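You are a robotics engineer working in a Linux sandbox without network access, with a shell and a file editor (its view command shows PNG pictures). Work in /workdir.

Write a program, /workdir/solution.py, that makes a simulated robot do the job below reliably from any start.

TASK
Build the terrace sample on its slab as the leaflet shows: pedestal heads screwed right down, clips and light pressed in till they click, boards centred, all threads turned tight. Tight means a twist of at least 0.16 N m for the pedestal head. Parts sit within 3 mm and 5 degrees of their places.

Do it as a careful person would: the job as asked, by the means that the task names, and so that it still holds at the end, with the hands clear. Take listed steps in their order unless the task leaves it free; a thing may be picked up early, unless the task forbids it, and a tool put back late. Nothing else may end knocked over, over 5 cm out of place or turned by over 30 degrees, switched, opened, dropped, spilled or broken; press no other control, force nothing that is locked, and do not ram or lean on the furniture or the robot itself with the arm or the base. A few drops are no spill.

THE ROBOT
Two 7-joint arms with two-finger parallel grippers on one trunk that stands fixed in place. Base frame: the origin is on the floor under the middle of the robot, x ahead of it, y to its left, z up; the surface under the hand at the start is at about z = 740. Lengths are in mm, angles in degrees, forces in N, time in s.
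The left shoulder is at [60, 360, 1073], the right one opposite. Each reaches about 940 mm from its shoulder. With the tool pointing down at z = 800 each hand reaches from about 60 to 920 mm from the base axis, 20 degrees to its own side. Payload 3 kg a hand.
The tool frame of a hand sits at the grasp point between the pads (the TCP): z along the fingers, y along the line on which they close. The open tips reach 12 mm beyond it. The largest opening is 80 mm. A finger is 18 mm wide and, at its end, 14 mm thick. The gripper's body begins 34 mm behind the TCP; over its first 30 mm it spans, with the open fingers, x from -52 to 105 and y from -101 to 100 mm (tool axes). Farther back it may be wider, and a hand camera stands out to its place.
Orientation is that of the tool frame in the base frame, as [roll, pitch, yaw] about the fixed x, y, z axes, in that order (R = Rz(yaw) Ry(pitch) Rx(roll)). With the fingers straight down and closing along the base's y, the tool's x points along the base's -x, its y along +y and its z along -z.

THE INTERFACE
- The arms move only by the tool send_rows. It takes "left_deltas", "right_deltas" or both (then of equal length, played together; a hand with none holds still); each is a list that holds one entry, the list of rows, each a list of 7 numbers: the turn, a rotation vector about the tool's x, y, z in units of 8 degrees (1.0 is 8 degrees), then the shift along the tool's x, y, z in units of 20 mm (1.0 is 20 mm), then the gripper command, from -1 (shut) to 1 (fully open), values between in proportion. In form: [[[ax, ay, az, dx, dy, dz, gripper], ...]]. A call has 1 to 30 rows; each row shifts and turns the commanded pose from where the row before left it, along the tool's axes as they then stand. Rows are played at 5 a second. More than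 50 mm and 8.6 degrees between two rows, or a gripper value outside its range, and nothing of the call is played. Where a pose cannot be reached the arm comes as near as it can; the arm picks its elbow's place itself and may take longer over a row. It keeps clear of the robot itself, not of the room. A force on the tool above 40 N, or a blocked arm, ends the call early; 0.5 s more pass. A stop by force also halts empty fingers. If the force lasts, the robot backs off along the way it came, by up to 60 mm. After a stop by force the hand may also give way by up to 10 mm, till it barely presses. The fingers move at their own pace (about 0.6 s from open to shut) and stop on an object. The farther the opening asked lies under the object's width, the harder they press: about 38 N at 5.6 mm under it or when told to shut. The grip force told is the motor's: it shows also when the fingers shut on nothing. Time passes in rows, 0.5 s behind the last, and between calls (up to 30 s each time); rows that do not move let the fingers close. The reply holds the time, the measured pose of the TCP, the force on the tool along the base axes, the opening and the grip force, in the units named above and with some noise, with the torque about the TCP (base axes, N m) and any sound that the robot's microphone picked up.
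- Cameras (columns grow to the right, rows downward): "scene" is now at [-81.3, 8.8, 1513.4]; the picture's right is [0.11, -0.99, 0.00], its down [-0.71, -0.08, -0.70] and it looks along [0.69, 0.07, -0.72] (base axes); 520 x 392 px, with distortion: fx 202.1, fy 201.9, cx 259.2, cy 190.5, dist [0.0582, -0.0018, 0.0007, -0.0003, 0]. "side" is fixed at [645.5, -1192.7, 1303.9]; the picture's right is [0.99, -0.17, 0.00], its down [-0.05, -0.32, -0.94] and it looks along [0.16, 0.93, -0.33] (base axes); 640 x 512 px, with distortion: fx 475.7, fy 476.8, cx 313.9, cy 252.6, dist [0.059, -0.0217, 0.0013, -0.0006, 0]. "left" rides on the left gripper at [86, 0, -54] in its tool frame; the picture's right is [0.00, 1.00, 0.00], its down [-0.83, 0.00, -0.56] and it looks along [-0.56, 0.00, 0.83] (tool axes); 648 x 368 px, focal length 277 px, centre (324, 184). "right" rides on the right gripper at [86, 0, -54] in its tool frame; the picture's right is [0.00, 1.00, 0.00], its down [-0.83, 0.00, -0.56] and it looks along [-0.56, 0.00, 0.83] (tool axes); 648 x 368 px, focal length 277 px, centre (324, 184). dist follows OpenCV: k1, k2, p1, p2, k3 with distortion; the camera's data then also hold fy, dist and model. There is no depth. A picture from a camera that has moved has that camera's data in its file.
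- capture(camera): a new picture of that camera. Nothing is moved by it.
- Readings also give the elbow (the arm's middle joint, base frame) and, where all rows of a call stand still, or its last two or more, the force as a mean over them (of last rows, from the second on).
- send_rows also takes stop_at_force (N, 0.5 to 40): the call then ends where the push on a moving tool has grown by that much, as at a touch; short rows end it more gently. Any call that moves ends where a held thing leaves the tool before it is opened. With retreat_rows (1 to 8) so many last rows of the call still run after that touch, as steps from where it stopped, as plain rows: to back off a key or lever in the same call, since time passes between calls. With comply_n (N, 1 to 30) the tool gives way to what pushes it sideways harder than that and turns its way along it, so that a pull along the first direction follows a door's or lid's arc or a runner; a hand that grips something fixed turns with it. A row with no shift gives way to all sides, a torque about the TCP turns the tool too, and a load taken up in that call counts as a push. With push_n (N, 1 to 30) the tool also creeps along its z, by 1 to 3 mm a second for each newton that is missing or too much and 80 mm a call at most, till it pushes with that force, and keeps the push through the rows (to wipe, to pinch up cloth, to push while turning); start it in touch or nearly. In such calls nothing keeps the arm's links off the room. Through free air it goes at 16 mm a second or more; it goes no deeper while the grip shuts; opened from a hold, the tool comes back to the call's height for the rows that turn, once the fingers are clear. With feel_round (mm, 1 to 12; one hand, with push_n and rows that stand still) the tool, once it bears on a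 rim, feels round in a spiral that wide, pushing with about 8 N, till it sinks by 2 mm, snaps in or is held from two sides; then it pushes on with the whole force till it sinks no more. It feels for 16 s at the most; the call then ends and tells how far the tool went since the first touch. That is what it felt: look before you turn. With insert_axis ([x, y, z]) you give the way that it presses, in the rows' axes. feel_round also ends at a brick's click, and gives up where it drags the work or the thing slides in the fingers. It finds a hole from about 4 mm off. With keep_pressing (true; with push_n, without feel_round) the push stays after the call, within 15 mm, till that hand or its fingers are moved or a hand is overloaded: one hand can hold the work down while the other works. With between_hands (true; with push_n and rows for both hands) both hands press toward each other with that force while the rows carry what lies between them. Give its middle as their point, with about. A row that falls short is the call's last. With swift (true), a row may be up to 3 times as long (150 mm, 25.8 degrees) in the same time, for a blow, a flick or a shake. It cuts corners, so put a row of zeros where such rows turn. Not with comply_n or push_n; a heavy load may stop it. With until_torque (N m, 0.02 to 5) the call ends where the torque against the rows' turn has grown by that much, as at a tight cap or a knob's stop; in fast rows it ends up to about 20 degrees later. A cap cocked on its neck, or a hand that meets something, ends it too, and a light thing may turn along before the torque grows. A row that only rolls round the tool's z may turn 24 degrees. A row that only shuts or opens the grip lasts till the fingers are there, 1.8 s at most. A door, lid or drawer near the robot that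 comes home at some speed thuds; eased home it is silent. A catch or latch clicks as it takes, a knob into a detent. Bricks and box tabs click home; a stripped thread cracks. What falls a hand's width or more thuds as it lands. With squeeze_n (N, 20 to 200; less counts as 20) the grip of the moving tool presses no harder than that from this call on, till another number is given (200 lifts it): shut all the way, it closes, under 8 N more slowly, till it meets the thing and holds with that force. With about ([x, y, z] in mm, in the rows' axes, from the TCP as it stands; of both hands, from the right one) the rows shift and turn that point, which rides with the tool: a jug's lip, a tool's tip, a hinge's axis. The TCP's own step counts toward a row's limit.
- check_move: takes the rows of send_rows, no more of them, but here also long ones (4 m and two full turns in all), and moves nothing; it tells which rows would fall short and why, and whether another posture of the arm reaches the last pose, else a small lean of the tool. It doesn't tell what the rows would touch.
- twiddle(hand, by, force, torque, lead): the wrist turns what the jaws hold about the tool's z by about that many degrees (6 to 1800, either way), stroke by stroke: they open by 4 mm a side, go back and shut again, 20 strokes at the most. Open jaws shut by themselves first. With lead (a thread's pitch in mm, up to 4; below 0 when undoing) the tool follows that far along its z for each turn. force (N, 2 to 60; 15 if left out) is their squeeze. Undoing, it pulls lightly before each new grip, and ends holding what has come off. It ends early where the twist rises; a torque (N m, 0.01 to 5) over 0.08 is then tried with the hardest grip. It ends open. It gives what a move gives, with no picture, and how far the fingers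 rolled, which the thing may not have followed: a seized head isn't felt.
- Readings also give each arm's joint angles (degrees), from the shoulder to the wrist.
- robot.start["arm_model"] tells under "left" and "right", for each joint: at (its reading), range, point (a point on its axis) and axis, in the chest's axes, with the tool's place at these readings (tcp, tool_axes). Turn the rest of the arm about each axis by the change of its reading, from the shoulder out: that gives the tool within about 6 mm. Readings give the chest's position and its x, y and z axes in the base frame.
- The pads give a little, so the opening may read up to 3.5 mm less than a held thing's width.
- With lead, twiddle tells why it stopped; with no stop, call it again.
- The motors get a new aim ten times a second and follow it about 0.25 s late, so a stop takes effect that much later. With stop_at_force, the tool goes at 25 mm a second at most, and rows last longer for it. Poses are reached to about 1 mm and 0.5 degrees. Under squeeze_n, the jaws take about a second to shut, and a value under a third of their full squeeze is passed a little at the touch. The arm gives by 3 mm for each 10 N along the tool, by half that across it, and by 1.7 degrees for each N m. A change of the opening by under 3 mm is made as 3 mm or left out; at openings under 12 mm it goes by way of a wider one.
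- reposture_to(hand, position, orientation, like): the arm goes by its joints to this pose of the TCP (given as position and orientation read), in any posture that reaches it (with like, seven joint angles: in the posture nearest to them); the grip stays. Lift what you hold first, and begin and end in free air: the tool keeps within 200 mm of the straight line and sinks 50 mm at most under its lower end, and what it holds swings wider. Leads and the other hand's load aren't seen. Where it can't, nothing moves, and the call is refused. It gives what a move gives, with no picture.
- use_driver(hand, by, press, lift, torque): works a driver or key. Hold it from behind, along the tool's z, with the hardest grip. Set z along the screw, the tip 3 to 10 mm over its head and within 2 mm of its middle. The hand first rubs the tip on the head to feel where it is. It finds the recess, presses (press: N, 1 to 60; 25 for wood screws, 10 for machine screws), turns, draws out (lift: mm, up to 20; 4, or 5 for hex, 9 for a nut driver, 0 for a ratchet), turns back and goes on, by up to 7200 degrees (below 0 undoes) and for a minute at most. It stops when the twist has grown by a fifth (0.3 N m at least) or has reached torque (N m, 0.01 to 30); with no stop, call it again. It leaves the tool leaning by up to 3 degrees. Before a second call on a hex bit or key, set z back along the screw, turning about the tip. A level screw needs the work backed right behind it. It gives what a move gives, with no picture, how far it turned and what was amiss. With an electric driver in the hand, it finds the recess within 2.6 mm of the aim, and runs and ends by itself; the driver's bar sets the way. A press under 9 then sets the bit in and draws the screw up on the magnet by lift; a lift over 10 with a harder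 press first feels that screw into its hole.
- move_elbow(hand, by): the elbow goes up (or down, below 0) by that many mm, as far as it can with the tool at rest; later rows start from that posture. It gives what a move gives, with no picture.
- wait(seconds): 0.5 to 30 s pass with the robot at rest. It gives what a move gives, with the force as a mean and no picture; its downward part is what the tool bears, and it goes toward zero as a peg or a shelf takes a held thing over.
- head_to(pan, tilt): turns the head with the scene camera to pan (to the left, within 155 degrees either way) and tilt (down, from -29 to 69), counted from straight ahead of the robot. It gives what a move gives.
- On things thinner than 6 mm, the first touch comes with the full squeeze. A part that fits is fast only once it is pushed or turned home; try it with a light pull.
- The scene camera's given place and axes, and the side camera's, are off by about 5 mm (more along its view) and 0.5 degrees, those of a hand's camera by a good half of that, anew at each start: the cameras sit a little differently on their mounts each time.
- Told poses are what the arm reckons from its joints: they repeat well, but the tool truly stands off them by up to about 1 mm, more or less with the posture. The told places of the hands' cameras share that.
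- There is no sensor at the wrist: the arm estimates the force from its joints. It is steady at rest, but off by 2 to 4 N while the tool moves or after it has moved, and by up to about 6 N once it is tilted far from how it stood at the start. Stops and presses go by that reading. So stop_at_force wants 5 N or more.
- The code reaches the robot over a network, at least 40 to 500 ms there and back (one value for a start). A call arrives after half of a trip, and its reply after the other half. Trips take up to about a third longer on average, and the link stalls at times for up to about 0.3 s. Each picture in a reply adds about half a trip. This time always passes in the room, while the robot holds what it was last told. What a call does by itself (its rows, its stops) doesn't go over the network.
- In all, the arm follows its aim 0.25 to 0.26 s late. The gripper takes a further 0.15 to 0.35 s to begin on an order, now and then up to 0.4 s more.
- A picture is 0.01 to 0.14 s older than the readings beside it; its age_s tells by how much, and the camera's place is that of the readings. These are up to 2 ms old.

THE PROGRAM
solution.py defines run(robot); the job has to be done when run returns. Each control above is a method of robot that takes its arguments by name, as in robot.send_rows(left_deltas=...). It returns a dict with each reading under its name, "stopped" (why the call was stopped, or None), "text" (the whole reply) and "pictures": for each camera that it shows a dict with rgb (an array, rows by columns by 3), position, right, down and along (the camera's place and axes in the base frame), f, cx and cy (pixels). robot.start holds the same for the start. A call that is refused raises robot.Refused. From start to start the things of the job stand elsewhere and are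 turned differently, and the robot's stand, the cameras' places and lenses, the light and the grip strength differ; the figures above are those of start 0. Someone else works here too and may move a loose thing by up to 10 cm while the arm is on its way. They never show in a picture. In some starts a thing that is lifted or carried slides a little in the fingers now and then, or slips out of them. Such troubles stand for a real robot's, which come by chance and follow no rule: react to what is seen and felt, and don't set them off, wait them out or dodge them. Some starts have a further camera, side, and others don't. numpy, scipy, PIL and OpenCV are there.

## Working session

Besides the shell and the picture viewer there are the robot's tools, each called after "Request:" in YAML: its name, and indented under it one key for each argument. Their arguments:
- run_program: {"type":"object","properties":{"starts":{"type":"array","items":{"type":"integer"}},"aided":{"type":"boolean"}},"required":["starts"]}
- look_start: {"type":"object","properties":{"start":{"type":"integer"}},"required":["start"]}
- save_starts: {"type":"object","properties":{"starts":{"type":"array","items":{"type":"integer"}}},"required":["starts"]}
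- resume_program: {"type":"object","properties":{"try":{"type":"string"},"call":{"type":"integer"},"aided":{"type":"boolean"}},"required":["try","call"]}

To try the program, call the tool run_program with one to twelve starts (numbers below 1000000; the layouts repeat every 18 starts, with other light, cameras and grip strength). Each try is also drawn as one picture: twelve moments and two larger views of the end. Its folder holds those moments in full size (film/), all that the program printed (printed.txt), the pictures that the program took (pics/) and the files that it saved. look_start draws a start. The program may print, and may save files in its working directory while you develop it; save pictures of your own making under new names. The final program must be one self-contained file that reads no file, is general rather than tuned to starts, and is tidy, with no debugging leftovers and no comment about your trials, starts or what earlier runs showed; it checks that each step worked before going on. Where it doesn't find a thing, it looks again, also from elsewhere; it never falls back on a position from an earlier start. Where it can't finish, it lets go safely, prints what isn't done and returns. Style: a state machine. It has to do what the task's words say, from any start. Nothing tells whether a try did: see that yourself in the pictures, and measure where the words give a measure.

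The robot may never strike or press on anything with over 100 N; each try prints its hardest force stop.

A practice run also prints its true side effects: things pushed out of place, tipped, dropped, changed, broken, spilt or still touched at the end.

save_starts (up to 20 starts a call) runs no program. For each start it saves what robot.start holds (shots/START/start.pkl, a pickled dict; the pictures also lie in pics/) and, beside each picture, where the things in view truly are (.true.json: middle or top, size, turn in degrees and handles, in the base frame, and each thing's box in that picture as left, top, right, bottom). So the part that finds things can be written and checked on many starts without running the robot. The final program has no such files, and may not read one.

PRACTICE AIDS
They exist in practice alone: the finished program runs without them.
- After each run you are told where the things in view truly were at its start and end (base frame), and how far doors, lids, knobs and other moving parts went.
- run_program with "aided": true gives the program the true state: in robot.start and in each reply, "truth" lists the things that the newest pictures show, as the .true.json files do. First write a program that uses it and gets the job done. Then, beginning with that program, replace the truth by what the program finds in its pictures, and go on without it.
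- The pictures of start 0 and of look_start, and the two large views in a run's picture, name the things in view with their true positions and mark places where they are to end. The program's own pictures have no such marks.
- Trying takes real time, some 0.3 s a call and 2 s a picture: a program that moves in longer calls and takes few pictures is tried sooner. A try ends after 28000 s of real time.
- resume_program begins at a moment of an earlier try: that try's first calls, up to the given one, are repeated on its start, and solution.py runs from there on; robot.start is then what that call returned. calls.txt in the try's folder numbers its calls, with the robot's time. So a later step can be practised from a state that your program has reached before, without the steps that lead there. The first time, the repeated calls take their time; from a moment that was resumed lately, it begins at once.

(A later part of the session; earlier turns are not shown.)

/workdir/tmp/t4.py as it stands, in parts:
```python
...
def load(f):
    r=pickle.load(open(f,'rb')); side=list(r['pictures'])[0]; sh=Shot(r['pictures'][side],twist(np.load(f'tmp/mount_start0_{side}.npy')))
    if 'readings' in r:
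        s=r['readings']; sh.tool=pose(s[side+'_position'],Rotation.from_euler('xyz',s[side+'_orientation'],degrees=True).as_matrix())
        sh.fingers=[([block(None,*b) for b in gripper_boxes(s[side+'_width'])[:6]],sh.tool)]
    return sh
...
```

```bash
cd /workdir; cat dev/lib1.py; cat dev/e7.py dev/e8.py; cat dev/dbg.py dev/mont.py tmp/plan.py
```

```text
import numpy as np, cv2, pickle, time
from scipy.spatial.transform import Rotation as Rot
np.set_printoptions(precision=1, suppress=True, linewidth=200)
DOWN = np.diag([-1.0, 1.0, -1.0])
def Rz(a): return Rot.from_euler('z', a, degrees=True).as_matrix()
def Ry(a): return Rot.from_euler('y', a, degrees=True).as_matrix()
def Rx(a): return Rot.from_euler('x', a, degrees=True).as_matrix()

class Arm:
    def __init__(s, robot, side, st):
        s.robot, s.side, s.st = robot, side, st
        s.grip = st['r'][side+'_width']/40-1
        s.sync()
    def sync(s): s.cp, s.cR = s.p, s.R
    @property
    def r(s): return s.st['r']
    @property
    def p(s): return np.array(s.r[s.side+'_position'], float)
    @property
    def R(s): return Rot.from_euler('xyz', s.r[s.side+'_orientation'], degrees=True).as_matrix()
    @property
    def F(s): return np.array(s.r[s.side+'_force'], float)
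    @property
    def w(s): return s.r[s.side+'_width']
    def show(s, tag):
        r=s.r; print(tag, 't',r['clock'], s.p, r[s.side+'_orientation'], 'F',s.F, 'T', r[s.side+'_wrist_torque'], 'w', s.w, r[s.side+'_grasp_force'], 'J7', r[s.side+'_joint angles'][6],
            [l for l in r['text'].split('\n') if not l.startswith(('left_','right_','chest','head p','clock','left joints','right joints'))] or '')
    def rows(s, p1, R1, step=45., astep=8.):
        p0, R0 = s.cp, s.cR
        p1 = np.array(p1, float)
        rv = Rot.from_matrix(R0.T @ R1).as_rotvec(degrees=True)
        n = max(1, int(np.ceil(max(np.linalg.norm(p1-p0)/step, np.linalg.norm(rv)/astep))))
        out = []; R = R0
        for i in range(n):
            d = R.T @ (p1-p0)/n
            out.append([*(rv/n/8), *(d/20), s.grip])
            R = R @ Rot.from_rotvec(rv/n, degrees=True).as_matrix()
        return [[float(x) for x in r] for r in out]
    def send(s, rows, **kw):
        for i in range(0, len(rows), 30):
            r = s.robot.send_rows(**{s.side+'_deltas': [rows[i:i+30]]}, **kw)
            s.st['r'] = r
            for row in rows[i:i+30]:
                s.cp = s.cp + s.cR @ (np.array(row[3:6])*20); s.cR = s.cR @ Rot.from_rotvec(np.array(row[:3])*8, degrees=True).as_matrix()
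            if r['stopped'] or 'push_n' in kw or 'comply_n' in kw or 'short' in r['text']:
                s.sync()
            if r['stopped']: break
        return r
    def move(s, p, R=None, width=None, step=45., astep=8., rest=0, quiet=False, **kw):
        if width is not None: s.grip = width/40-1
        R = s.cR if R is None else R
        r = s.send(s.rows(p, R, step, astep)+[[0,0,0,0,0,0,s.grip]]*rest, **kw)
        if not quiet or r['stopped']: s.show(f'move {s.side} {np.array(p,float)}')
        return r
    def still(s, n=1, width=None, **kw):
        if width is not None: s.grip = width/40-1
        return s.send([[0,0,0,0,0,0,s.grip]]*n, **kw)
    def wait(s, t=0.5): s.st['r'] = s.robot.wait(seconds=t)
    def pic(s, name=None):
        r = s.robot.capture(camera=s.side)
        pc = r['pictures'][s.side]
        if name:
            cv2.imwrite(name+'.png', pc['rgb'][:,:,::-1])
            r['readings'] = {k:v for k,v in s.r.items() if k!='pictures'}
            pickle.dump(r, open(name+'.pkl','wb'))
        return pc
    def look(s, target, dist, R, name=None):
        cam = np.array(target, float) - dist * R @ np.array([-0.5613,0,0.8277])
        s.move(cam - R @ np.array([86,0,-54.]), R, rest=3)
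        return s.pic(name)
def truth(robot, name):
    return [t for t in robot.start['truth'] if name in t['name']]
import sys, io
def run(robot):
    out=sys.stdout; sys.stdout=open('log.txt','w')
    try: run2(robot)
    finally: sys.stdout.close(); sys.stdout=out
def near(robot,name,p):
    return min(truth(robot,name),key=lambda t:np.hypot(t['centre'][0]-p[0],t['centre'][1]-p[1]))
def run2(robot):
    st = {'r': robot.start}
    L, R = Arm(robot,'left',st), Arm(robot,'right',st)
    slab=truth(robot,'slab')[0]; sx=slab['centre'][0]
    def pick(A,p,G,w,up=70):
        p=np.array(p,float)
        A.move(p+[0,0,80],G,width=w,rest=1,quiet=True); A.move(p,G,step=20,rest=1,quiet=True); A.still(1,width=0); A.show('shut'); A.move(p+[0,0,up],step=20,rest=1)
    if sx==715:
        L.move([560,400,1000],DOWN,quiet=True)
        pick(R,[710,-286.5,753.5],DOWN,56); R.pic('pad'); R.move([710,-286.5,756],step=20,quiet=True); R.still(1,width=56); R.move([710,-286.5,850],quiet=True)
        pick(R,[614.5,-293.5,765.5],DOWN,46); R.pic('light')
        R.move([680,-20,850],quiet=True); R.move([700,40,850],rest=2,quiet=True); R.pic('light2'); R.move([614.5,-293.5,850],quiet=True)
        R.move([614.5,-293.5,778],step=20,rest=2,quiet=True); R.move([614.5,-293.5,760],step=2,stop_at_force=6);R.still(1,width=46); R.move([614.5,-293.5,900],quiet=True); R.move([560,-400,1000],quiet=True)
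        pick(L,[563,-149.5,766],Rz(-40)@DOWN,32); L.pic('clip')
        L.move([600,0,880],quiet=True); L.move([851.2,347.3,830],DOWN,rest=3); L.pic('clip_hover')
        L.move([851.2,347.3,790],step=15,rest=2)
        L.move([851.2,347.3,770],step=1.5,stop_at_force=6)
        for k in range(9):
            L.send([[0,0,0,0,0,1.5/20,-1]]+[[0]*6+[-1]]*0); L.show('press')
        L.pic('clip_in'); L.move(L.p+[0,0,0]); L.still(1,width=32); L.move([840,347,850],rest=2); L.pic('clip_done')
        pick(L,[682,361,762],Rz(-96)@DOWN,70); L.pic('board'); L.move([682,361,764],step=20); L.still(1,width=70); L.move([682,361,850])
    if sx==740:
        L.move([560,400,1000],DOWN,quiet=True)
        j=near(robot,'joist',(931,-218)); c=np.array(j['centre']); n=Rz(j['yaw'])[:,0]
        G=Rz(j['yaw'])@Ry(-31)@DOWN
        p=c-n*6; p[2]=800
        R.move([760,-250,950],G,width=60); R.move(p+[-40,0,50],G); R.move(p,G,step=20,rest=2); R.pic('drag0')
        R.move(p-[0,0,35],step=2,stop_at_force=6); R.move(R.cp-[0,0,3])
        for k in range(2):
            R.move(R.cp-n*15,step=4)
        R.pic('drag1'); R.move(R.cp+[-20,0,50],rest=2); R.pic('drag2'); print(near(robot,'joist',(931,-218)), [t for t in robot.capture(camera='right')['truth'] if 'aluminium' in t['name']])
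        R.move([600,-300,1000],DOWN,quiet=True)
        j=near(robot,'joist',(857,349)); c=np.array(j['centre']); c[2]=764
        pick(L,c,Rz(j['yaw']-90)@Rx(-8)@DOWN,52); L.pic('joist'); print([t for t in robot.capture(camera='left')['truth'] if 'aluminium' in t['name']])
        L.move(c+[0,0,2],step=15); L.still(1,width=52); L.move(c+[0,0,70],rest=2); L.pic('joist2')
    if sx==754:
        L.move([560,400,1000],DOWN,quiet=True)
        T=lambda x,y:np.array([753.4,62.2,0])+Rz(-1.6)@np.array([x,y,0])
        p=T(-88,-80)+[0,0,781]
        R.move(p+[0,0,70],DOWN,width=60,rest=1); R.move(p,step=20,rest=1); R.still(1,width=0); R.show('shut')
        for k in range(4):
            R.move(R.cp+[-15,0,0],step=5)
        R.pic('pull'); print([t for t in robot.capture(camera='right')['truth'] if 'slab' in t['name']])
        R.move(R.p); R.still(1,width=60); R.move(R.cp+[0,0,90]); 
        t=[t for t in robot.capture(camera='right')['truth'] if 'slab' in t['name']][0]; c=np.array(t['centre']); c[2]=0; Y=Rz(t['yaw']+90)
        G=Y@Ry(-12)@DOWN; p=c+Y@np.array([-152,0,757.])
        R.move(p+[-30,0,110],G,width=80); R.move(p,step=20,rest=1); R.pic('push0')
        for k in range(4): R.move(R.cp+Y[:,0]*16,step=5)
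        R.pic('push1'); R.move(R.cp+[-20,0,10]); R.move(R.cp+[0,0,100])
import sys, io
def run(robot):
    out=sys.stdout; sys.stdout=open('log.txt','w')
    try: run2(robot)
    finally: sys.stdout.close(); sys.stdout=out
def near(T,name,p):
    return min([t for t in T if name in t['name']],key=lambda t:np.hypot(t['centre'][0]-p[0],t['centre'][1]-p[1]))
def run2(robot):
    st = {'r': robot.start}; T0=robot.start['truth']
    L, R = Arm(robot,'left',st), Arm(robot,'right',st)
    slab=truth(robot,'slab')[0]; sx=slab['centre'][0]
    def tr(side,name): print([(t['centre'],t['yaw'],t['tilt']) for t in robot.capture(camera=side)['truth'] if name in t['name']])
    def pick(A,p,G,w,up=70):
        p=np.array(p,float)
        A.move(p+[0,0,80],G,width=w,rest=1,quiet=True); A.move(p,G,step=20,rest=1,stop_at_force=10); A.still(1,width=0); A.show('shut'); A.move(p+[0,0,up],step=20,rest=2)
    def both(dl,dr,n,**kw):
        a=[[0,0,0,*map(float,L.cR.T@dl/n/20),L.grip]]*n; b=[[0,0,0,*map(float,R.cR.T@dr/n/20),R.grip]]*n
        st['r']=robot.send_rows(left_deltas=[a],right_deltas=[b],**kw); L.cp=L.cp+dl; R.cp=R.cp+dr; L.show('both L'); R.show('both R')
    if sx==715:
        L.move([560,400,1000],DOWN,quiet=True)
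        pick(R,[614.5,-293.5,765.5],Rz(20)@DOWN,46); R.move([660,-100,870],quiet=True); R.move([690,60,870],quiet=True)
        # light on the drilled board needs the left arm: lay the board on the slab instead
        R.move([600,-250,900],quiet=True)
        b=near(T0,'drilled',(772,385)); c=np.array(b['centre']); c[2]=765
        print(b)
        pick(L,c,Rz(b['yaw']-90 if abs(b['yaw'])<45 else b['yaw'])@DOWN,70,up=90); L.pic('drilled')
        L.move([715,60,860],Rz(-4)@DOWN,quiet=True); L.move([715,60,795],step=20,rest=1,quiet=True); L.move([715,60,770],step=2,stop_at_force=6); L.still(1,width=70); L.move([715,60,880],rest=2); L.pic('board_down'); tr('left','drilled'); L.move([560,400,1000],quiet=True)
        b=near(robot.capture(camera='right')['truth'],'drilled',(715,60)); c=np.array(b['centre'])
        R.move([c[0],c[1],860],rest=3); R.pic('light_hover'); R.move([c[0],c[1],815],step=20,rest=2); R.move([c[0],c[1],780],step=2,stop_at_force=6)
        R.still(8,push_n=26); R.show('pushed'); R.pic('light_in'); R.still(1,width=46); R.move(R.p+[0,0,70],rest=3); R.pic('light_done')
    if sx==740:
        L.move([560,400,1000],DOWN,quiet=True)
        j=near(T0,'aluminium',(931,-218)); c=np.array(j['centre']); n=Rz(j['yaw'])[:,0]
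        G=Rz(j['yaw'])@Ry(-35)@DOWN
        p=c-n*1; p[2]=800
        R.move([760,-250,950],G,width=60); R.move(p+[-40,0,50],G); R.move(p,G,step=20,rest=2)
        R.move(p-[0,0,35],step=2,stop_at_force=6); R.move(R.cp-[0,0,4],rest=1);R.move(R.cp-[0,0,4],rest=1)
        for k in range(4):
            R.move(R.cp-n*18,step=4)
        R.pic('drag1'); R.move(R.cp+[0,0,20],step=10); R.move(R.cp+[-20,0,50],rest=2); tr('right','aluminium')
        R.move([600,-300,1000],DOWN,quiet=True)
        j=near(T0,'aluminium',(857,349)); c=np.array(j['centre']); n=Rz(j['yaw'])[:,0]; c[2]=764.5; c-=n*3
        G=Rz(j['yaw'])@Ry(-15)@Rz(-90)@DOWN
        L.move([740,380,900],G,width=50,quiet=True); L.move(c-G[:,2]*60,rest=3); L.pic('joist0'); L.move(c,step=15,stop_at_force=10,rest=1); L.still(1,width=0); L.show('shut'); tr('left','aluminium')
        L.move(c+[-10,0,60],step=15,rest=2); L.pic('joist1'); tr('left','aluminium')
        L.move([700,250,880],Rz(90-j['yaw'])@G,rest=3); L.pic('joist2'); tr('left','aluminium'); L.wait(10); tr('left','aluminium'); L.show('waited')
        L.move(c+[-10,0,100],G); L.move(c+[0,0,12],step=20); L.move(c-[0,0,5],step=2,stop_at_force=6); L.still(1,width=50); L.move(c-G[:,2]*70)
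    if sx==754:
        T=lambda x,y,z:np.array([753.4,62.2,z])+Rz(-1.6)@np.array([x,y,0])
        R.move([600,-200,900],Rz(88)@DOWN,width=56,quiet=True); L.move([600,300,900],Rz(-92)@DOWN,width=56,quiet=True)
        R.move(T(-88,-80,830),rest=1); L.move(T(-88,80,830),rest=2)
        d=np.array([0,0,-47.]); both(d,d,4,stop_at_force=10)
        L.grip=R.grip=-1; z=np.zeros(3); both(z,z,4)
        for k in range(2): d=np.array([-40.,0,0]); both(d,d,8)
        L.grip=R.grip=0.4; both(z,z,4); d=np.array([0,0,60.]); both(d,d,4); L.move([560,400,950],DOWN,quiet=True)
        R.move([600,-50,900],DOWN,rest=2); tr('right','slab')
        h=near(T0,'head',(700,-135)); c=np.array(h['centre']); c[2]=763; pick(R,c,Rz(90)@DOWN,64,up=90)
        s=near(robot.capture(camera='right')['truth'],'slab',(670,60)); q=np.array(s['centre'])+Rz(s['yaw']+90)@np.array([88,-80,0]); q[2]=850
        R.move(q,Rz(90)@DOWN,rest=2); R.pic('head_hover'); R.move(q-[0,0,28],step=15,rest=1); R.move(q-[0,0,50],step=2,stop_at_force=6)
        def roll(deg, lead=0, step=22.5, **kw):
            n=int(np.ceil(abs(deg)/step)); r=R.send([[0,0,deg/n/8,0,0,lead*deg/360/n/20,R.grip]]*n, **kw); R.show(f'roll {deg}'); return r
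        R.still(1,width=64); R.pic('head_loose'); roll(-110)
        for k in range(6):
            R.still(1,width=0,squeeze_n=20); R.show('shut'); r=roll(250,4,until_torque=0.45)
            if r['stopped']:
                R.wait(.5); R.show('rest'); roll(3); R.wait(.5); R.show('rest'); R.still(1,width=64); R.wait(.5); R.show('opened'); break
            R.still(1,width=64); roll(-250)
        R.move(R.p+[0,0,70],rest=3); R.pic('head_done'); tr('right','slab'); tr('right','head')
def draw_fit(shot, parts, others=(), scale=2, raw=None):
    """dev: outline samples green (on an edge) / red (edge off) / blue (no edge)"""
    im = cv2.resize(np.uint8(np.clip(shot.rgb*170,0,255))[:,:,::-1], None, fx=scale, fy=scale, interpolation=cv2.INTER_CUBIC)
    for part in parts:
        rest=[(o.kind.solids,o.pose) for o in [*others,*parts] if o is not part]
        for colour,points,pixels,normals in visible_outlines(shot,shot.camera,[(part.kind.solids,part.pose)],rest):
            off,seen=find_edges(shot,colour,pixels,normals,2)
            for p,o,s in zip(pixels,off,seen):
                cv2.circle(im,tuple(np.round((p+.5)*scale-.5).astype(int).tolist()),1,(255,120,0) if not s else (0,255,0) if abs(o)<.9 else (0,0,255),-1)
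    return im[::-1,::-1].copy()
def grid(ims,cols,out):
    ims=list(ims)
    while len(ims)%cols: ims.append(ims[0]*0)
    cv2.imwrite(out,np.vstack([np.hstack(ims[i:i+cols]) for i in range(0,len(ims),cols)]))
import sys, cv2, numpy as np
# mont.py out scale cols files...
out,sc,cols=sys.argv[1],float(sys.argv[2]),int(sys.argv[3])
ims=[]
for f in sys.argv[4:]:
    a=cv2.imread(f)[::-1,::-1]
    a=cv2.resize(a,None,fx=sc,fy=sc,interpolation=cv2.INTER_CUBIC if sc>1 else cv2.INTER_AREA).copy()
    cv2.putText(a,f.split('/')[-1],(4,a.shape[0]-6),0,0.5,(0,255,255),1)
    ims.append(a)
while len(ims)%cols: ims.append(np.zeros_like(ims[0]))
cv2.imwrite(out,np.vstack([np.hstack(ims[i:i+cols]) for i in range(0,len(ims),cols)]))
import json,glob,numpy as np,cv2,pickle
def truth(k):
    d={}
    for f in glob.glob(f'shots/{k}/pics/*.true.json'):
        j=json.load(open(f)); j=j['things'] if isinstance(j,dict) else j
        for t in j: d[(t['name'],tuple(np.round(t['centre'])))]=t
    return list(d.values())
if __name__=='__main__':
  ims=[]
  S=.5
  def P(x,y): return (int((560-y)*S),int((1060-x)*S))
  for k in range(18):
    im=np.full((int(600*S),int(1080*S),3),255,np.uint8)
    for sy in(360,-360):
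        cv2.circle(im,P(60,sy),int(805*S),(200,200,255),1); cv2.circle(im,P(60,sy),int(890*S),(255,220,200),1)
    for t in truth(k):
        c=t['centre'];s=t['size'];a=np.radians(t['yaw']);R=np.array([[np.cos(a),-np.sin(a)],[np.sin(a),np.cos(a)]])
        if any(n in t['name'] for n in('head','pad','clip')): cv2.circle(im,P(*c[:2]),int(s[0]/2*S),(0,0,200) if 'pad' in t['name'] else (0,0,0),1)
        else:
            q=[P(*(c[:2]+R@np.array([i*s[0]/2,j*s[1]/2]))) for i,j in((1,1),(1,-1),(-1,-1),(-1,1))]
            cv2.polylines(im,[np.array(q)],True,(0,100,0) if 'drilled' in t['name'] else (0,0,0),1)
        if 'joist' in t['name'] and 'pad' not in t['name']: print(k,np.round(c[:2]),round(t['yaw']),round(np.hypot(c[0]-60,abs(c[1])-360)))
    cv2.line(im,P(510,560),P(510,-520),(150,150,150)); cv2.putText(im,str(k),(5,20),0,.7,(0,0,0),2)
    ims.append(im)
  cv2.imwrite('tmp/v.png',np.vstack([np.hstack(ims[i:i+3]) for i in range(0,18,3)]))
```

View /workdir/start0/pics/000_scene.png

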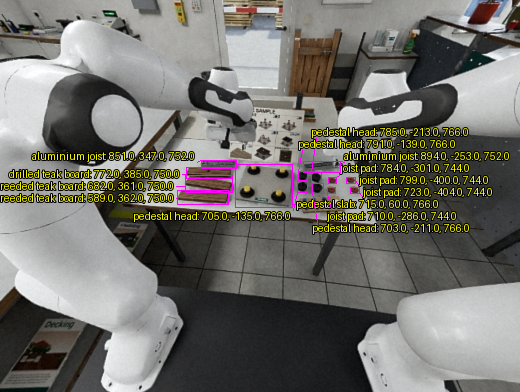

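```bash
cd /workdir; ls runs/009_start6 runs/008_start0 runs/006_start0; head -c 2500 runs/008_start0/printed.txt; ls shots/0 shots/0/pics; python3 -c "
import json;d=json.load(open('shots/0/pics/000_scene.true.json'));print(json.dumps(d)[:3000])"
```

```text
runs/006_start0:
after.pkl
after.png
calls.txt
film
film.png
hover.pkl
hover.png
pics
printed.txt
seated.pkl
seated.png
side.pkl
side.png
solution.py

runs/008_start0:
board.pkl
board.png
calls.txt
clip.pkl
clip.png
clip_done.pkl
clip_done.png
clip_hover.pkl
clip_hover.png
clip_in.pkl
clip_in.png
film
film.png
light.pkl
light.png
light2.pkl
light2.png
log.txt
pad.pkl
pad.png
pics
printed.txt
solution.py

runs/009_start6:
calls.txt
film
film.png
head_done.pkl
head_done.png
head_hover.pkl
head_hover.png
head_loose.pkl
head_loose.png
log.txt
pics
printed.txt
solution.py
shots/0:
pics
start.pkl

shots/0/pics:
000_left.json
000_left.png
000_left.true.json
000_right.json
000_right.png
000_right.true.json
000_scene.json
000_scene.png
000_scene.true.json
000_side.json
000_side.png
000_side.true.json
{"time_s": 0.0, "things": [{"name": "pedestal slab", "centre": [715.0, 60.0, 766.0], "size": [270.0, 270.0, 53.0], "yaw": -94.0, "tilt": 0, "foot_top_z": [740.0, 793.0], "box": [235, 164, 292, 207]}, {"name": "joist pad", "centre": [710.0, -286.0, 744.0], "size": [42.0, 40.0, 8.0], "yaw": -82.0, "tilt": 0, "foot_top_z": [740.0, 748.0], "box": [327, 187, 335, 193]}, {"name": "joist pad", "centre": [723.0, -404.0, 744.0], "size": [42.0, 40.0, 8.0], "yaw": -89.0, "tilt": 0, "foot_top_z": [740.0, 748.0], "box": [350, 187, 359, 193]}, {"name": "joist pad", "centre": [784.0, -301.0, 744.0], "size": [42.0, 40.0, 8.0], "yaw": -86.0, "tilt": 0, "foot_top_z": [740.0, 748.0], "box": [328, 177, 336, 183]}, {"name": "joist pad", "centre": [799.0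, -400.0, 744.0], "size": [42.0, 40.0, 8.0], "yaw": -116.0, "tilt": 0, "foot_top_z": [740.0, 748.0], "box": [346, 177, 355, 183]}, {"name": "aluminium joist", "centre": [851.0, 347.0, 752.0], "size": [36.0, 204.0, 24.0], "yaw": 4.0, "tilt": 0, "foot_top_z": [740.0, 764.0], "box": [201, 160, 236, 168]}, {"name": "aluminium joist", "centre": [894.0, -253.0, 752.0], "size": [36.0, 204.0, 24.0], "yaw": 15.0, "tilt": 0, "foot_top_z": [740.0, 764.0], "box": [303, 161, 340, 172]}, {"name": "reeded teak board", "centre": [589.0, 362.0, 750.0], "size": [240.0, 58.0, 21.0], "yaw": -90.0, "tilt": 0, "foot_top_z": [740.0, 761.0], "box": [177, 190, 228, 204]}, {"name": "drilled teak board", "centre": [772.0, 385.0, 750.0], "size": [240.0, 58.0, 21.0], "yaw": -88.0, "tilt": 0, "foot_top_z": [740.0, 761.0], "box": [186, 167, 231, 178]}, {"name": "reeded teak board", "centre": [682.0, 361.0, 750.0], "size": [240.0, 58.0, 21.0], "yaw": -96.0, "tilt": 0, "foot_top_z": [740.0, 761.0], "box": [185, 175, 232, 192]}, {"name": "pedestal head", "centre": [705.0, -135.0, 766.0], "size": [52.0, 52.0, 53.0], "yaw": -83.0, "tilt": 0, "foot_top_z": [740.0, 793.0], "box": [297, 181, 307, 192]}, {"name": "pedestal head", "centre": [703.0, -211.0, 766.0], "size": [52.0, 52.0, 53.0], "yaw": -85.0, "tilt": 0, "foot_top_z": [740.0, 793.0], "box": [312, 183, 323, 193]}, {"name": "pedestal head", "centre": [791.0, -139.0, 766.0], "size": [52.0, 52.0, 53.0], "yaw": -85.0, "tilt": 0, "foot_top_z": [740.0, 793.0], "box": [298, 171, 307, 180]}, {"name": "pedestal head", "centre": [785.0, -213.0, 766.0], "size": [52.0, 52.0, 53.0], "yaw": -90.0, "tilt": 0, "foot_top_z": [740.0, 793.0], "box": [311, 172, 321, 183]}, {"name": "board clip", "centre": [563.0, -150.0, 754.0], "size": [18.0, 18.0, 20.0], "yaw": -80.0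, "tilt": 0, "foot_top_z": [744.0, 764.0]}, {"name": "board clip", "centre": [571.0, -197.0, 754.0], "size": [18.0, 18.0, 20.0], "yaw": -80.0, "tilt": 0, "foot_top_z": [744.0, 764.0]}]}
```

```bash
cd /workdir; python3 dev/mont.py tmp/v.png 1 2 runs/009_start6/head_hover.png runs/009_start6/head_loose.png runs/008_start0/clip_hover.png runs/008_start0/board.png runs/009_start4/joist1.png runs/009_start0/light_hover.png; cat runs/009_start6/log.txt | cut -c1-260 | tail -40
```

```text
both L t 14.3 [667.7 144.7 783.4] [-179.8, 0.2, 88.2] F [ 1.5 -1.   0.7] T [0.02, 0.65, 0.05] w 41.8 28.9 J7 -67.6 
both R t 14.3 [663.  -15.  783.1] [180.0, 0.1, -92.1] F [0.2 0.3 4.2] T [-0.12, 0.35, 0.19] w 41.8 29.0 J7 -52.1 
both L t 16.6 [629.5 144.6 782.5] [180.0, 0.2, 88.3] F [ 5.5 -1.4 -0.7] T [0.29, 0.14, 0.17] w 41.9 28.5 J7 -65.8 
both R t 16.6 [625.  -15.6 781.8] [180.0, 0.1, -92.2] F [6.5 0.7 1.5] T [0.04, 0.24, -0.04] w 41.8 28.4 J7 -49.7 
both L t 18.8 [589.  144.6 782.1] [180.0, 0.2, 88.3] F [ 6.1 -2.6 -0.7] T [0.19, 0.24, 0.18] w 41.9 28.9 J7 -63.8 
both R t 18.8 [584.4 -15.7 781.9] [-180.0, 0.1, -92.1] F [7.3 2.5 1.9] T [0.06, 0.6, -0.07] w 41.9 28.8 J7 -47.2 
both L t 21.1 [588.8 144.6 782.1] [180.0, 0.2, 88.3] F [ 1.  -1.4 -0.6] T [0.21, 0.16, 0.19] w 55.8 0.1 J7 -63.8 
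both R t 21.1 [583.1 -15.3 783.4] [-180.0, 0.1, -92.1] F [1.9 1.9 0.9] T [-0.13, 0.2, -0.07] w 55.8 0.1 J7 -47.1 
both L t 22.5 [587.4 144.5 843.3] [180.0, 0.2, 88.3] F [ 1.1 -1.2 -1.6] T [-0.05, 0.23, 0.02] w 55.8 0.0 J7 -64.9 
both R t 22.5 [582.8 -15.6 843.2] [-180.0, 0.1, -92.1] F [ 1.4  0.8 -1.1] T [-0.1, 0.13, -0.21] w 55.8 0.0 J7 -48.1 
move right [600. -50. 900.] t 29.0 [600.  -50.1 899.6] [180.0, 0.3, -180.0] F [-0.6 -0.1  0.8] T [0.0, 0.0, -0.09] w 55.8 0.0 J7 28.8 
[([674.0, 62.0, 766.0], -92.0, 0)]
move right [ 696. -130.  763.] t 36.5 [ 695.9 -130.2  762.3] [179.9, 0.2, -90.1] F [ 1.5 -0.1  0.1] T [-0.16, 0.2, -0.01] w 63.8 0.1 J7 -64.2 
shut t 38.1 [ 695.9 -130.2  762.3] [179.9, 0.2, -90.1] F [1.7 0.  0.1] T [-0.14, 0.19, 0.04] w 0.0 17.4 J7 -64.2 
move right [ 696. -130.  853.] t 40.1 [ 696.  -130.5  852.8] [179.9, 0.2, -90.1] F [1.1 1.4 2.6] T [-0.07, 0.17, -0.05] w 0.0 18.4 J7 -64.9 
move right [759.2 -21.  850. ] t 42.0 [759.1 -20.5 849.7] [-180.0, -0.2, -89.7] F [0.1 2.2 2.3] T [-0.25, 0.0, 0.02] w 0.0 17.0 J7 -60.3 
move right [759.2 -21.  822. ] t 43.5 [759.3 -20.8 821.7] [-180.0, -0.2, -89.7] F [-0.1  0.6  2.6] T [0.01, -0.07, 0.1] w 0.0 17.8 J7 -60.3 
move right [759.2 -21.  800. ] t 46.7 [759.7 -20.8 805.4] [-180.0, -0.2, -89.7] F [0.2 2.7 2. ] T [-0.42, 0.09, 0.08] w 0.0 18.0 J7 -60.3 ["stopped in row 12 (right hand): the force on the tool changed by as much as was asked; the commanded pose now lies on th
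roll -110 t 50.0 [759.7 -21.2 805.2] [179.9, -0.1, 20.4] F [0.8 1.8 1. ] T [-0.28, 0.2, 0.01] w 64.3 0.1 J7 -164.0 
shut t 52.9 [759.6 -20.9 805.5] [-180.0, -0.1, 20.1] F [ 0.1 -0.4  3.2] T [-0.1, 0.08, -0.07] w 0.0 22.8 J7 -163.7 
roll 250 t 55.9 [759.6 -21.9 805.2] [179.9, 0.1, 129.4] F [ 1.7 -0.6  7.3] T [-0.22, 0.11, 0.06] w 0.0 22.6 J7 71.6 
roll -250 t 61.3 [759.2 -21.3 802.4] [179.9, 0.1, 20.2] F [0.6 1.4 1.3] T [-0.09, 0.27, 0.12] w 64.0 0.0 J7 -163.5 
shut t 64.2 [759.6 -20.8 802.6] [179.8, 0.1, 20.0] F [1.5 1.9 0.2] T [-0.13, 0.29, 0.06] w 27.5 17.8 J7 -163.3 
roll 250 t 67.7 [759.2 -22.4 800.8] [-179.8, 0.1, 130.3] F [-1.6 -1.   2.5] T [-0.18, 0.16, 0.22] w 27.2 16.5 J7 71.2 
roll -250 t 71.9 [760.  -21.6 801. ] [179.8, -0.1, 20.5] F [-0.4 -1.1  0.9] T [0.12, 0.1, -0.03] w 64.2 0.1 J7 -163.3 
shut t 74.7 [759.8 -21.8 800.6] [179.7, 0.0, 20.3] F [-1.1 -3.9  1.5] T [0.17, 0.04, 0.0] w 27.5 17.5 J7 -163.2 
roll 250 t 79.3 [758.6 -23.2 798.1] [-179.7, 0.0, 130.4] F [-5.4 -4.8  3.8] T [-0.08, 0.04, 0.26] w 27.2 16.5 J7 71.3 
roll -250 t 84.0 [759.6 -21.3 798.5] [179.7, -0.1, 20.4] F [1.7 0.7 1.2] T [-0.16, 0.17, -0.03] w 64.2 0.1 J7 -163.1 
shut t 86.9 [759.7 -22.1 798. ] [179.7, 0.0, 20.1] F [-1.  -2.9  2.5] T [0.0, 0.03, 0.01] w 27.6 17.2 J7 -162.9 
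roll 250 t 91.1 [759.1 -24.1 795.5] [-179.8, -0.1, 130.2] F [-2.6 -5.8  3.8] T [-0.19, 0.13, 0.37] w 27.3 15.8 J7 71.4 
roll -250 t 96.1 [758.7 -21.2 794.9] [179.9, 0.0, 20.3] F [1.3 1.1 1.7] T [-0.13, 0.21, -0.02] w 64.2 0.0 J7 -162.9 
shut t 98.7 [759.1 -21.6 795.3] [179.8, 0.0, 20.2] F [-0.5 -1.6  2.5] T [-0.1, 0.06, -0.09] w 27.6 17.7 J7 -162.8 
roll 250 t 103.4 [758.9 -23.6 793.3] [-179.9, 0.0, 130.4] F [-0.9 -6.2  2.7] T [-0.02, 0.07, 0.26] w 27.3 16.4 J7 71.4 
roll -250 t 108.1 [758.9 -20.5 792.8] [179.8, -0.1, 20.2] F [0.1 1.7 1.7] T [-0.25, 0.08, 0.06] w 64.2 0.0 J7 -162.8 
shut t 110.8 [759.4 -21.2 792.8] [179.8, -0.1, 20.0] F [-0.1  0.6  0.5] T [-0.17, 0.04, 0.07] w 27.6 17.0 J7 -162.6 
roll 250 t 115.1 [759.4 -22.6 791.2] [180.0, 0.0, 130.3] F [-1.3 -1.8  0.5] T [-0.12, 0.01, 0.15] w 27.3 16.5 J7 71.6 
roll -250 t 119.5 [759.6 -21.2 791.3] [179.7, 0.1, 20.3] F [1.5 1.9 0.3] T [-0.2, 0.22, 0.04] w 64.2 0.1 J7 -163.0 
move right [759.6 -21.2 861.3] t 121.2 [758.9 -21.6 863.4] [-180.0, 0.0, 20.2] F [ 1.7  1.8 -0.5] T [-0.22, 0.24, -0.05] w 64.2 0.0 J7 -163.1 
[([674.0, 63.0, 766.0], -93.0, 0)]
[([696.0, -166.0, 766.0], -114.0, 0), ([689.0, -224.0, 766.0], -86.0, 0), ([795.0, -122.0, 766.0], -86.0, 0), ([793.0, -215.0, 766.0], -94.0, 0)]
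```

View /workdir/tmp/v.png

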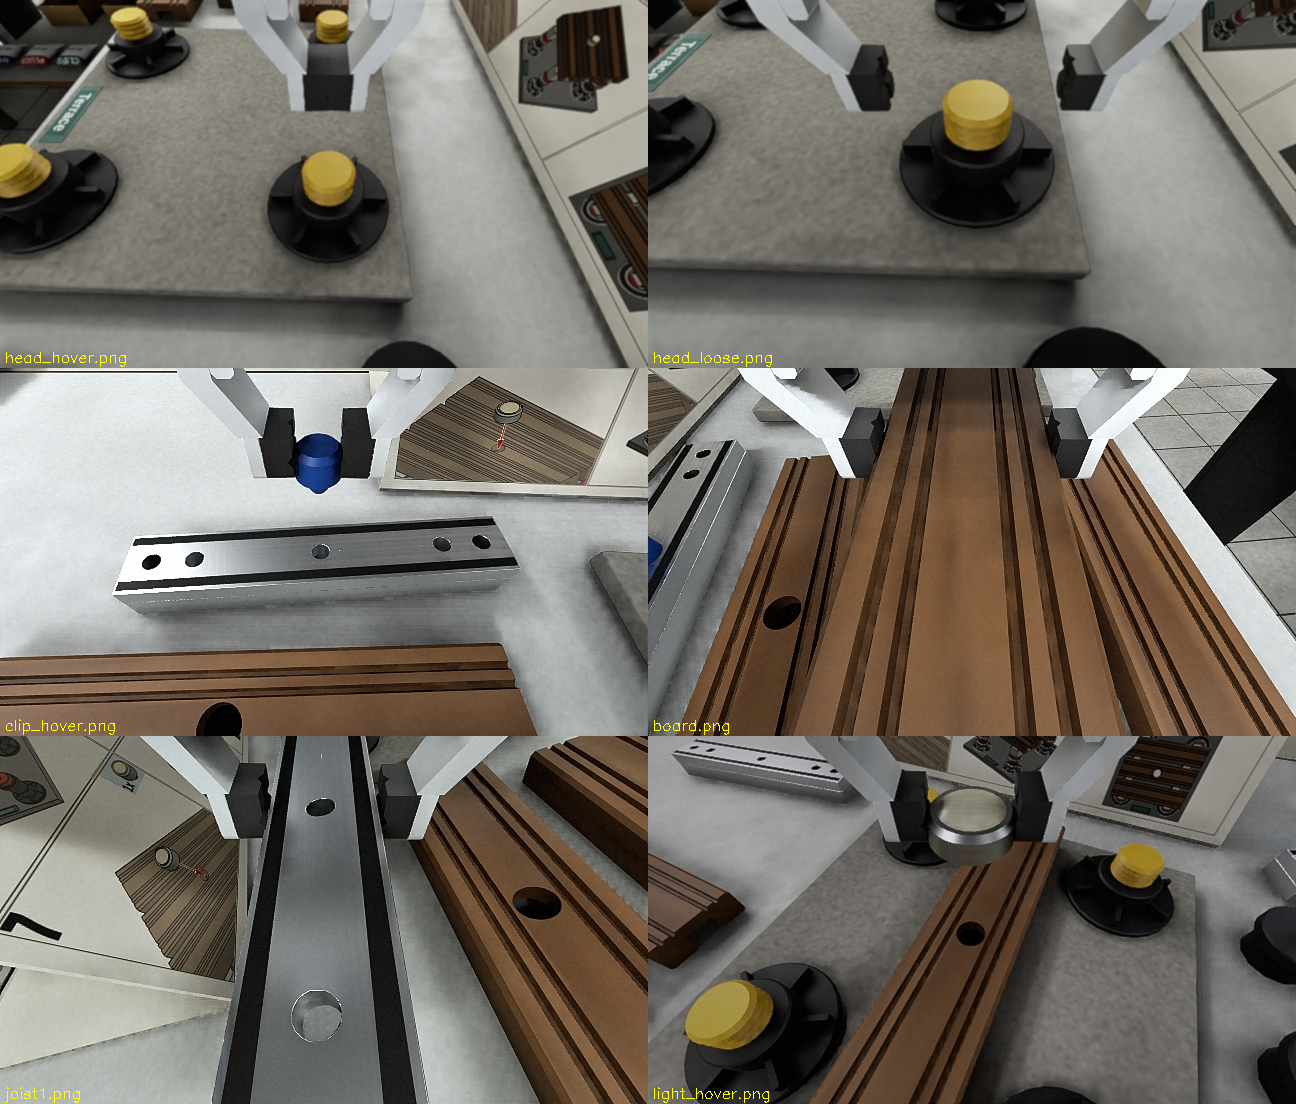

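```bash
cd /workdir; python3 tmp/plan.py > /dev/null; cp tmp/v.png tmp/layouts.png; ls tmp/*.png; ls start0/pics; sed -n 1,60p tmp/t4.py; sed -n 1,60p tmp/t5.py
```

```text
tmp/cal_left.png
tmp/cal_right.png
tmp/layouts.png
tmp/m_left.png
tmp/m_right.png
tmp/m_scene.png
tmp/v.png
tmp/v1.png
tmp/v2.png
tmp/v3.png
000_left.json
000_left.png
000_right.json
000_right.png
000_scene.json
000_scene.png
000_side.json
000_side.png
import sys,time,pickle; sys.path.insert(0,'tmp')
exec(''.join(open(f'dev/{f}.py').read() for f in('p1_geometry','p2_parts','p3_vision','dbg')))
np.set_printoptions(precision=2,suppress=True,linewidth=200)
def load(f):
    r=pickle.load(open(f,'rb')); side=list(r['pictures'])[0]; sh=Shot(r['pictures'][side],twist(np.load(f'tmp/mount_start0_{side}.npy')))
    if 'readings' in r:
        s=r['readings']; sh.tool=pose(s[side+'_position'],Rotation.from_euler('xyz',s[side+'_orientation'],degrees=True).as_matrix())
        sh.fingers=[([block(None,*b) for b in gripper_boxes(s[side+'_width'])[:6]],sh.tool)]
    return sh
ims=[]
def crop(im,sh,p,r=110,s=4):
    u,v=(np.array([648,368])-sh.pixels(apply(inverse(sh.camera),p)))*s
    im=cv2.copyMakeBorder(im,600,600,600,600,0); u=int(u)+600; v=int(v)+600
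    return im[v-240:v+240,u-240:u+240]
for f,kind,P,sl in (('003_start0/head_a',HEAD,(703,-211,740),0),('003_start0/head_b',HEAD,(703,-211,740),0),('006_start0/hover',HEAD,23,1),('008_start0/pad',PAD,18,1),('008_start0/clip_hover',CLIP,14,1),('008_start0/light2',LIGHT,13.5,1),('009_start0/light_hover',LIGHT,13.5,1),('003_start0/light_a',LIGHT,(614.5,-293.5,752),0),('003_start0/clip_a',CLIP,(563,-150,752),0),('003_start0/pad_a',PAD,(710,-286,740),0),('009_start0/light_done',LIGHT,(718,61,776),0),('008_start0/clip_done',CLIP,(851.2,347.3,764),0)):
    sh=load(f'runs/{f}.pkl')
    if sl: p=Part(kind,sh.tool@shift(0,0,P)@pose(axes=DOWN)); r=fit([sh],p,[],(3,1,3,1,4,0),8); print(f,(inverse(sh.tool)@r.pose)[:3,3],rotation_vector((inverse(p.pose)@r.pose)[:3,:3]),round(r.share,2),r.count)
    else: p=Part(kind,flat(*P)); r=fit([sh],p,[],(3,3,3,0,0,0),8); print(f,r.pose[:3,3],round(r.share,2),r.count)
    p.pose=r.pose; ims.append(crop(draw_fit(sh,[p],scale=3),sh,p.at+[0,0,15 if kind is HEAD else 4],s=3))
grid(ims,4,'tmp/v.png')
exec(open('tmp/t4.py').read().split('ims=[]')[0])
def bias(sh,p):
    o=[]
    for s in p.kind.solids:
      for colour,points,pixels,normals in visible_outlines(sh,sh.camera,[(p.kind.solids,p.pose)],[]):
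        off,seen=find_edges(sh,colour,pixels,normals,3); d=apply(inverse(sh.camera),points)[:,2]; z=apply(inverse(p.pose),points)[:,2]
        o.append((round(float(z.mean()),0),int(seen.sum()),round(float(np.mean((off*d/277)[seen])),2) if seen.any() else None))
      break
    return o
for f,kind,P,sl in (('003_start0/head_a',HEAD,(703,-211,739.5),0),('003_start0/head_b',HEAD,(703,-211,739.5),0),('006_start0/hover',HEAD,22.7,1),('008_start0/pad',PAD,18.2,1),('008_start0/clip_hover',CLIP,14.7,1),('008_start0/clip',CLIP,14.7,1),('008_start0/light2',LIGHT,13.3,1),('008_start0/light',LIGHT,13.3,1),('009_start0/light_hover',LIGHT,13.4,1),('003_start0/light_a',LIGHT,(614.5,-293.5,752),0),('003_start0/clip_a',CLIP,(563,-150,752),0),('003_start0/pad_a',PAD,(710,-286,740),0),('003_start0/pad_b',PAD,(710,-286,740),0),('009_start0/light_done',LIGHT,(718,61,776),0),('008_start0/clip_done',CLIP,(851.2,347.3,764),0)):
    sh=load(f'runs/{f}.pkl'); T=pickle.load(open(f'runs/{f}.pkl','rb')).get('truth',[])
    if sl: p=Part(kind,sh.tool@shift(0,0,P)@pose(axes=DOWN)); r=fit([sh],p,[],(3,1,0,0,0,0),8); print(f,(inverse(sh.tool)@r.pose)[:3,3],round(r.share,2),r.count,r.pose[:3,3],[(t['centre'],t['size'],t['tilt']) for t in T if norm(np.array(t['centre'])-p.at)<35],end=' ')
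    else: p=Part(kind,flat(*P)); r=fit([sh],p,[],(3,3,0,0,0,0),8); print(f,r.pose[:3,3],round(r.share,2),r.count,end=' ')
    p.pose=r.pose; print(bias(sh,p))
```

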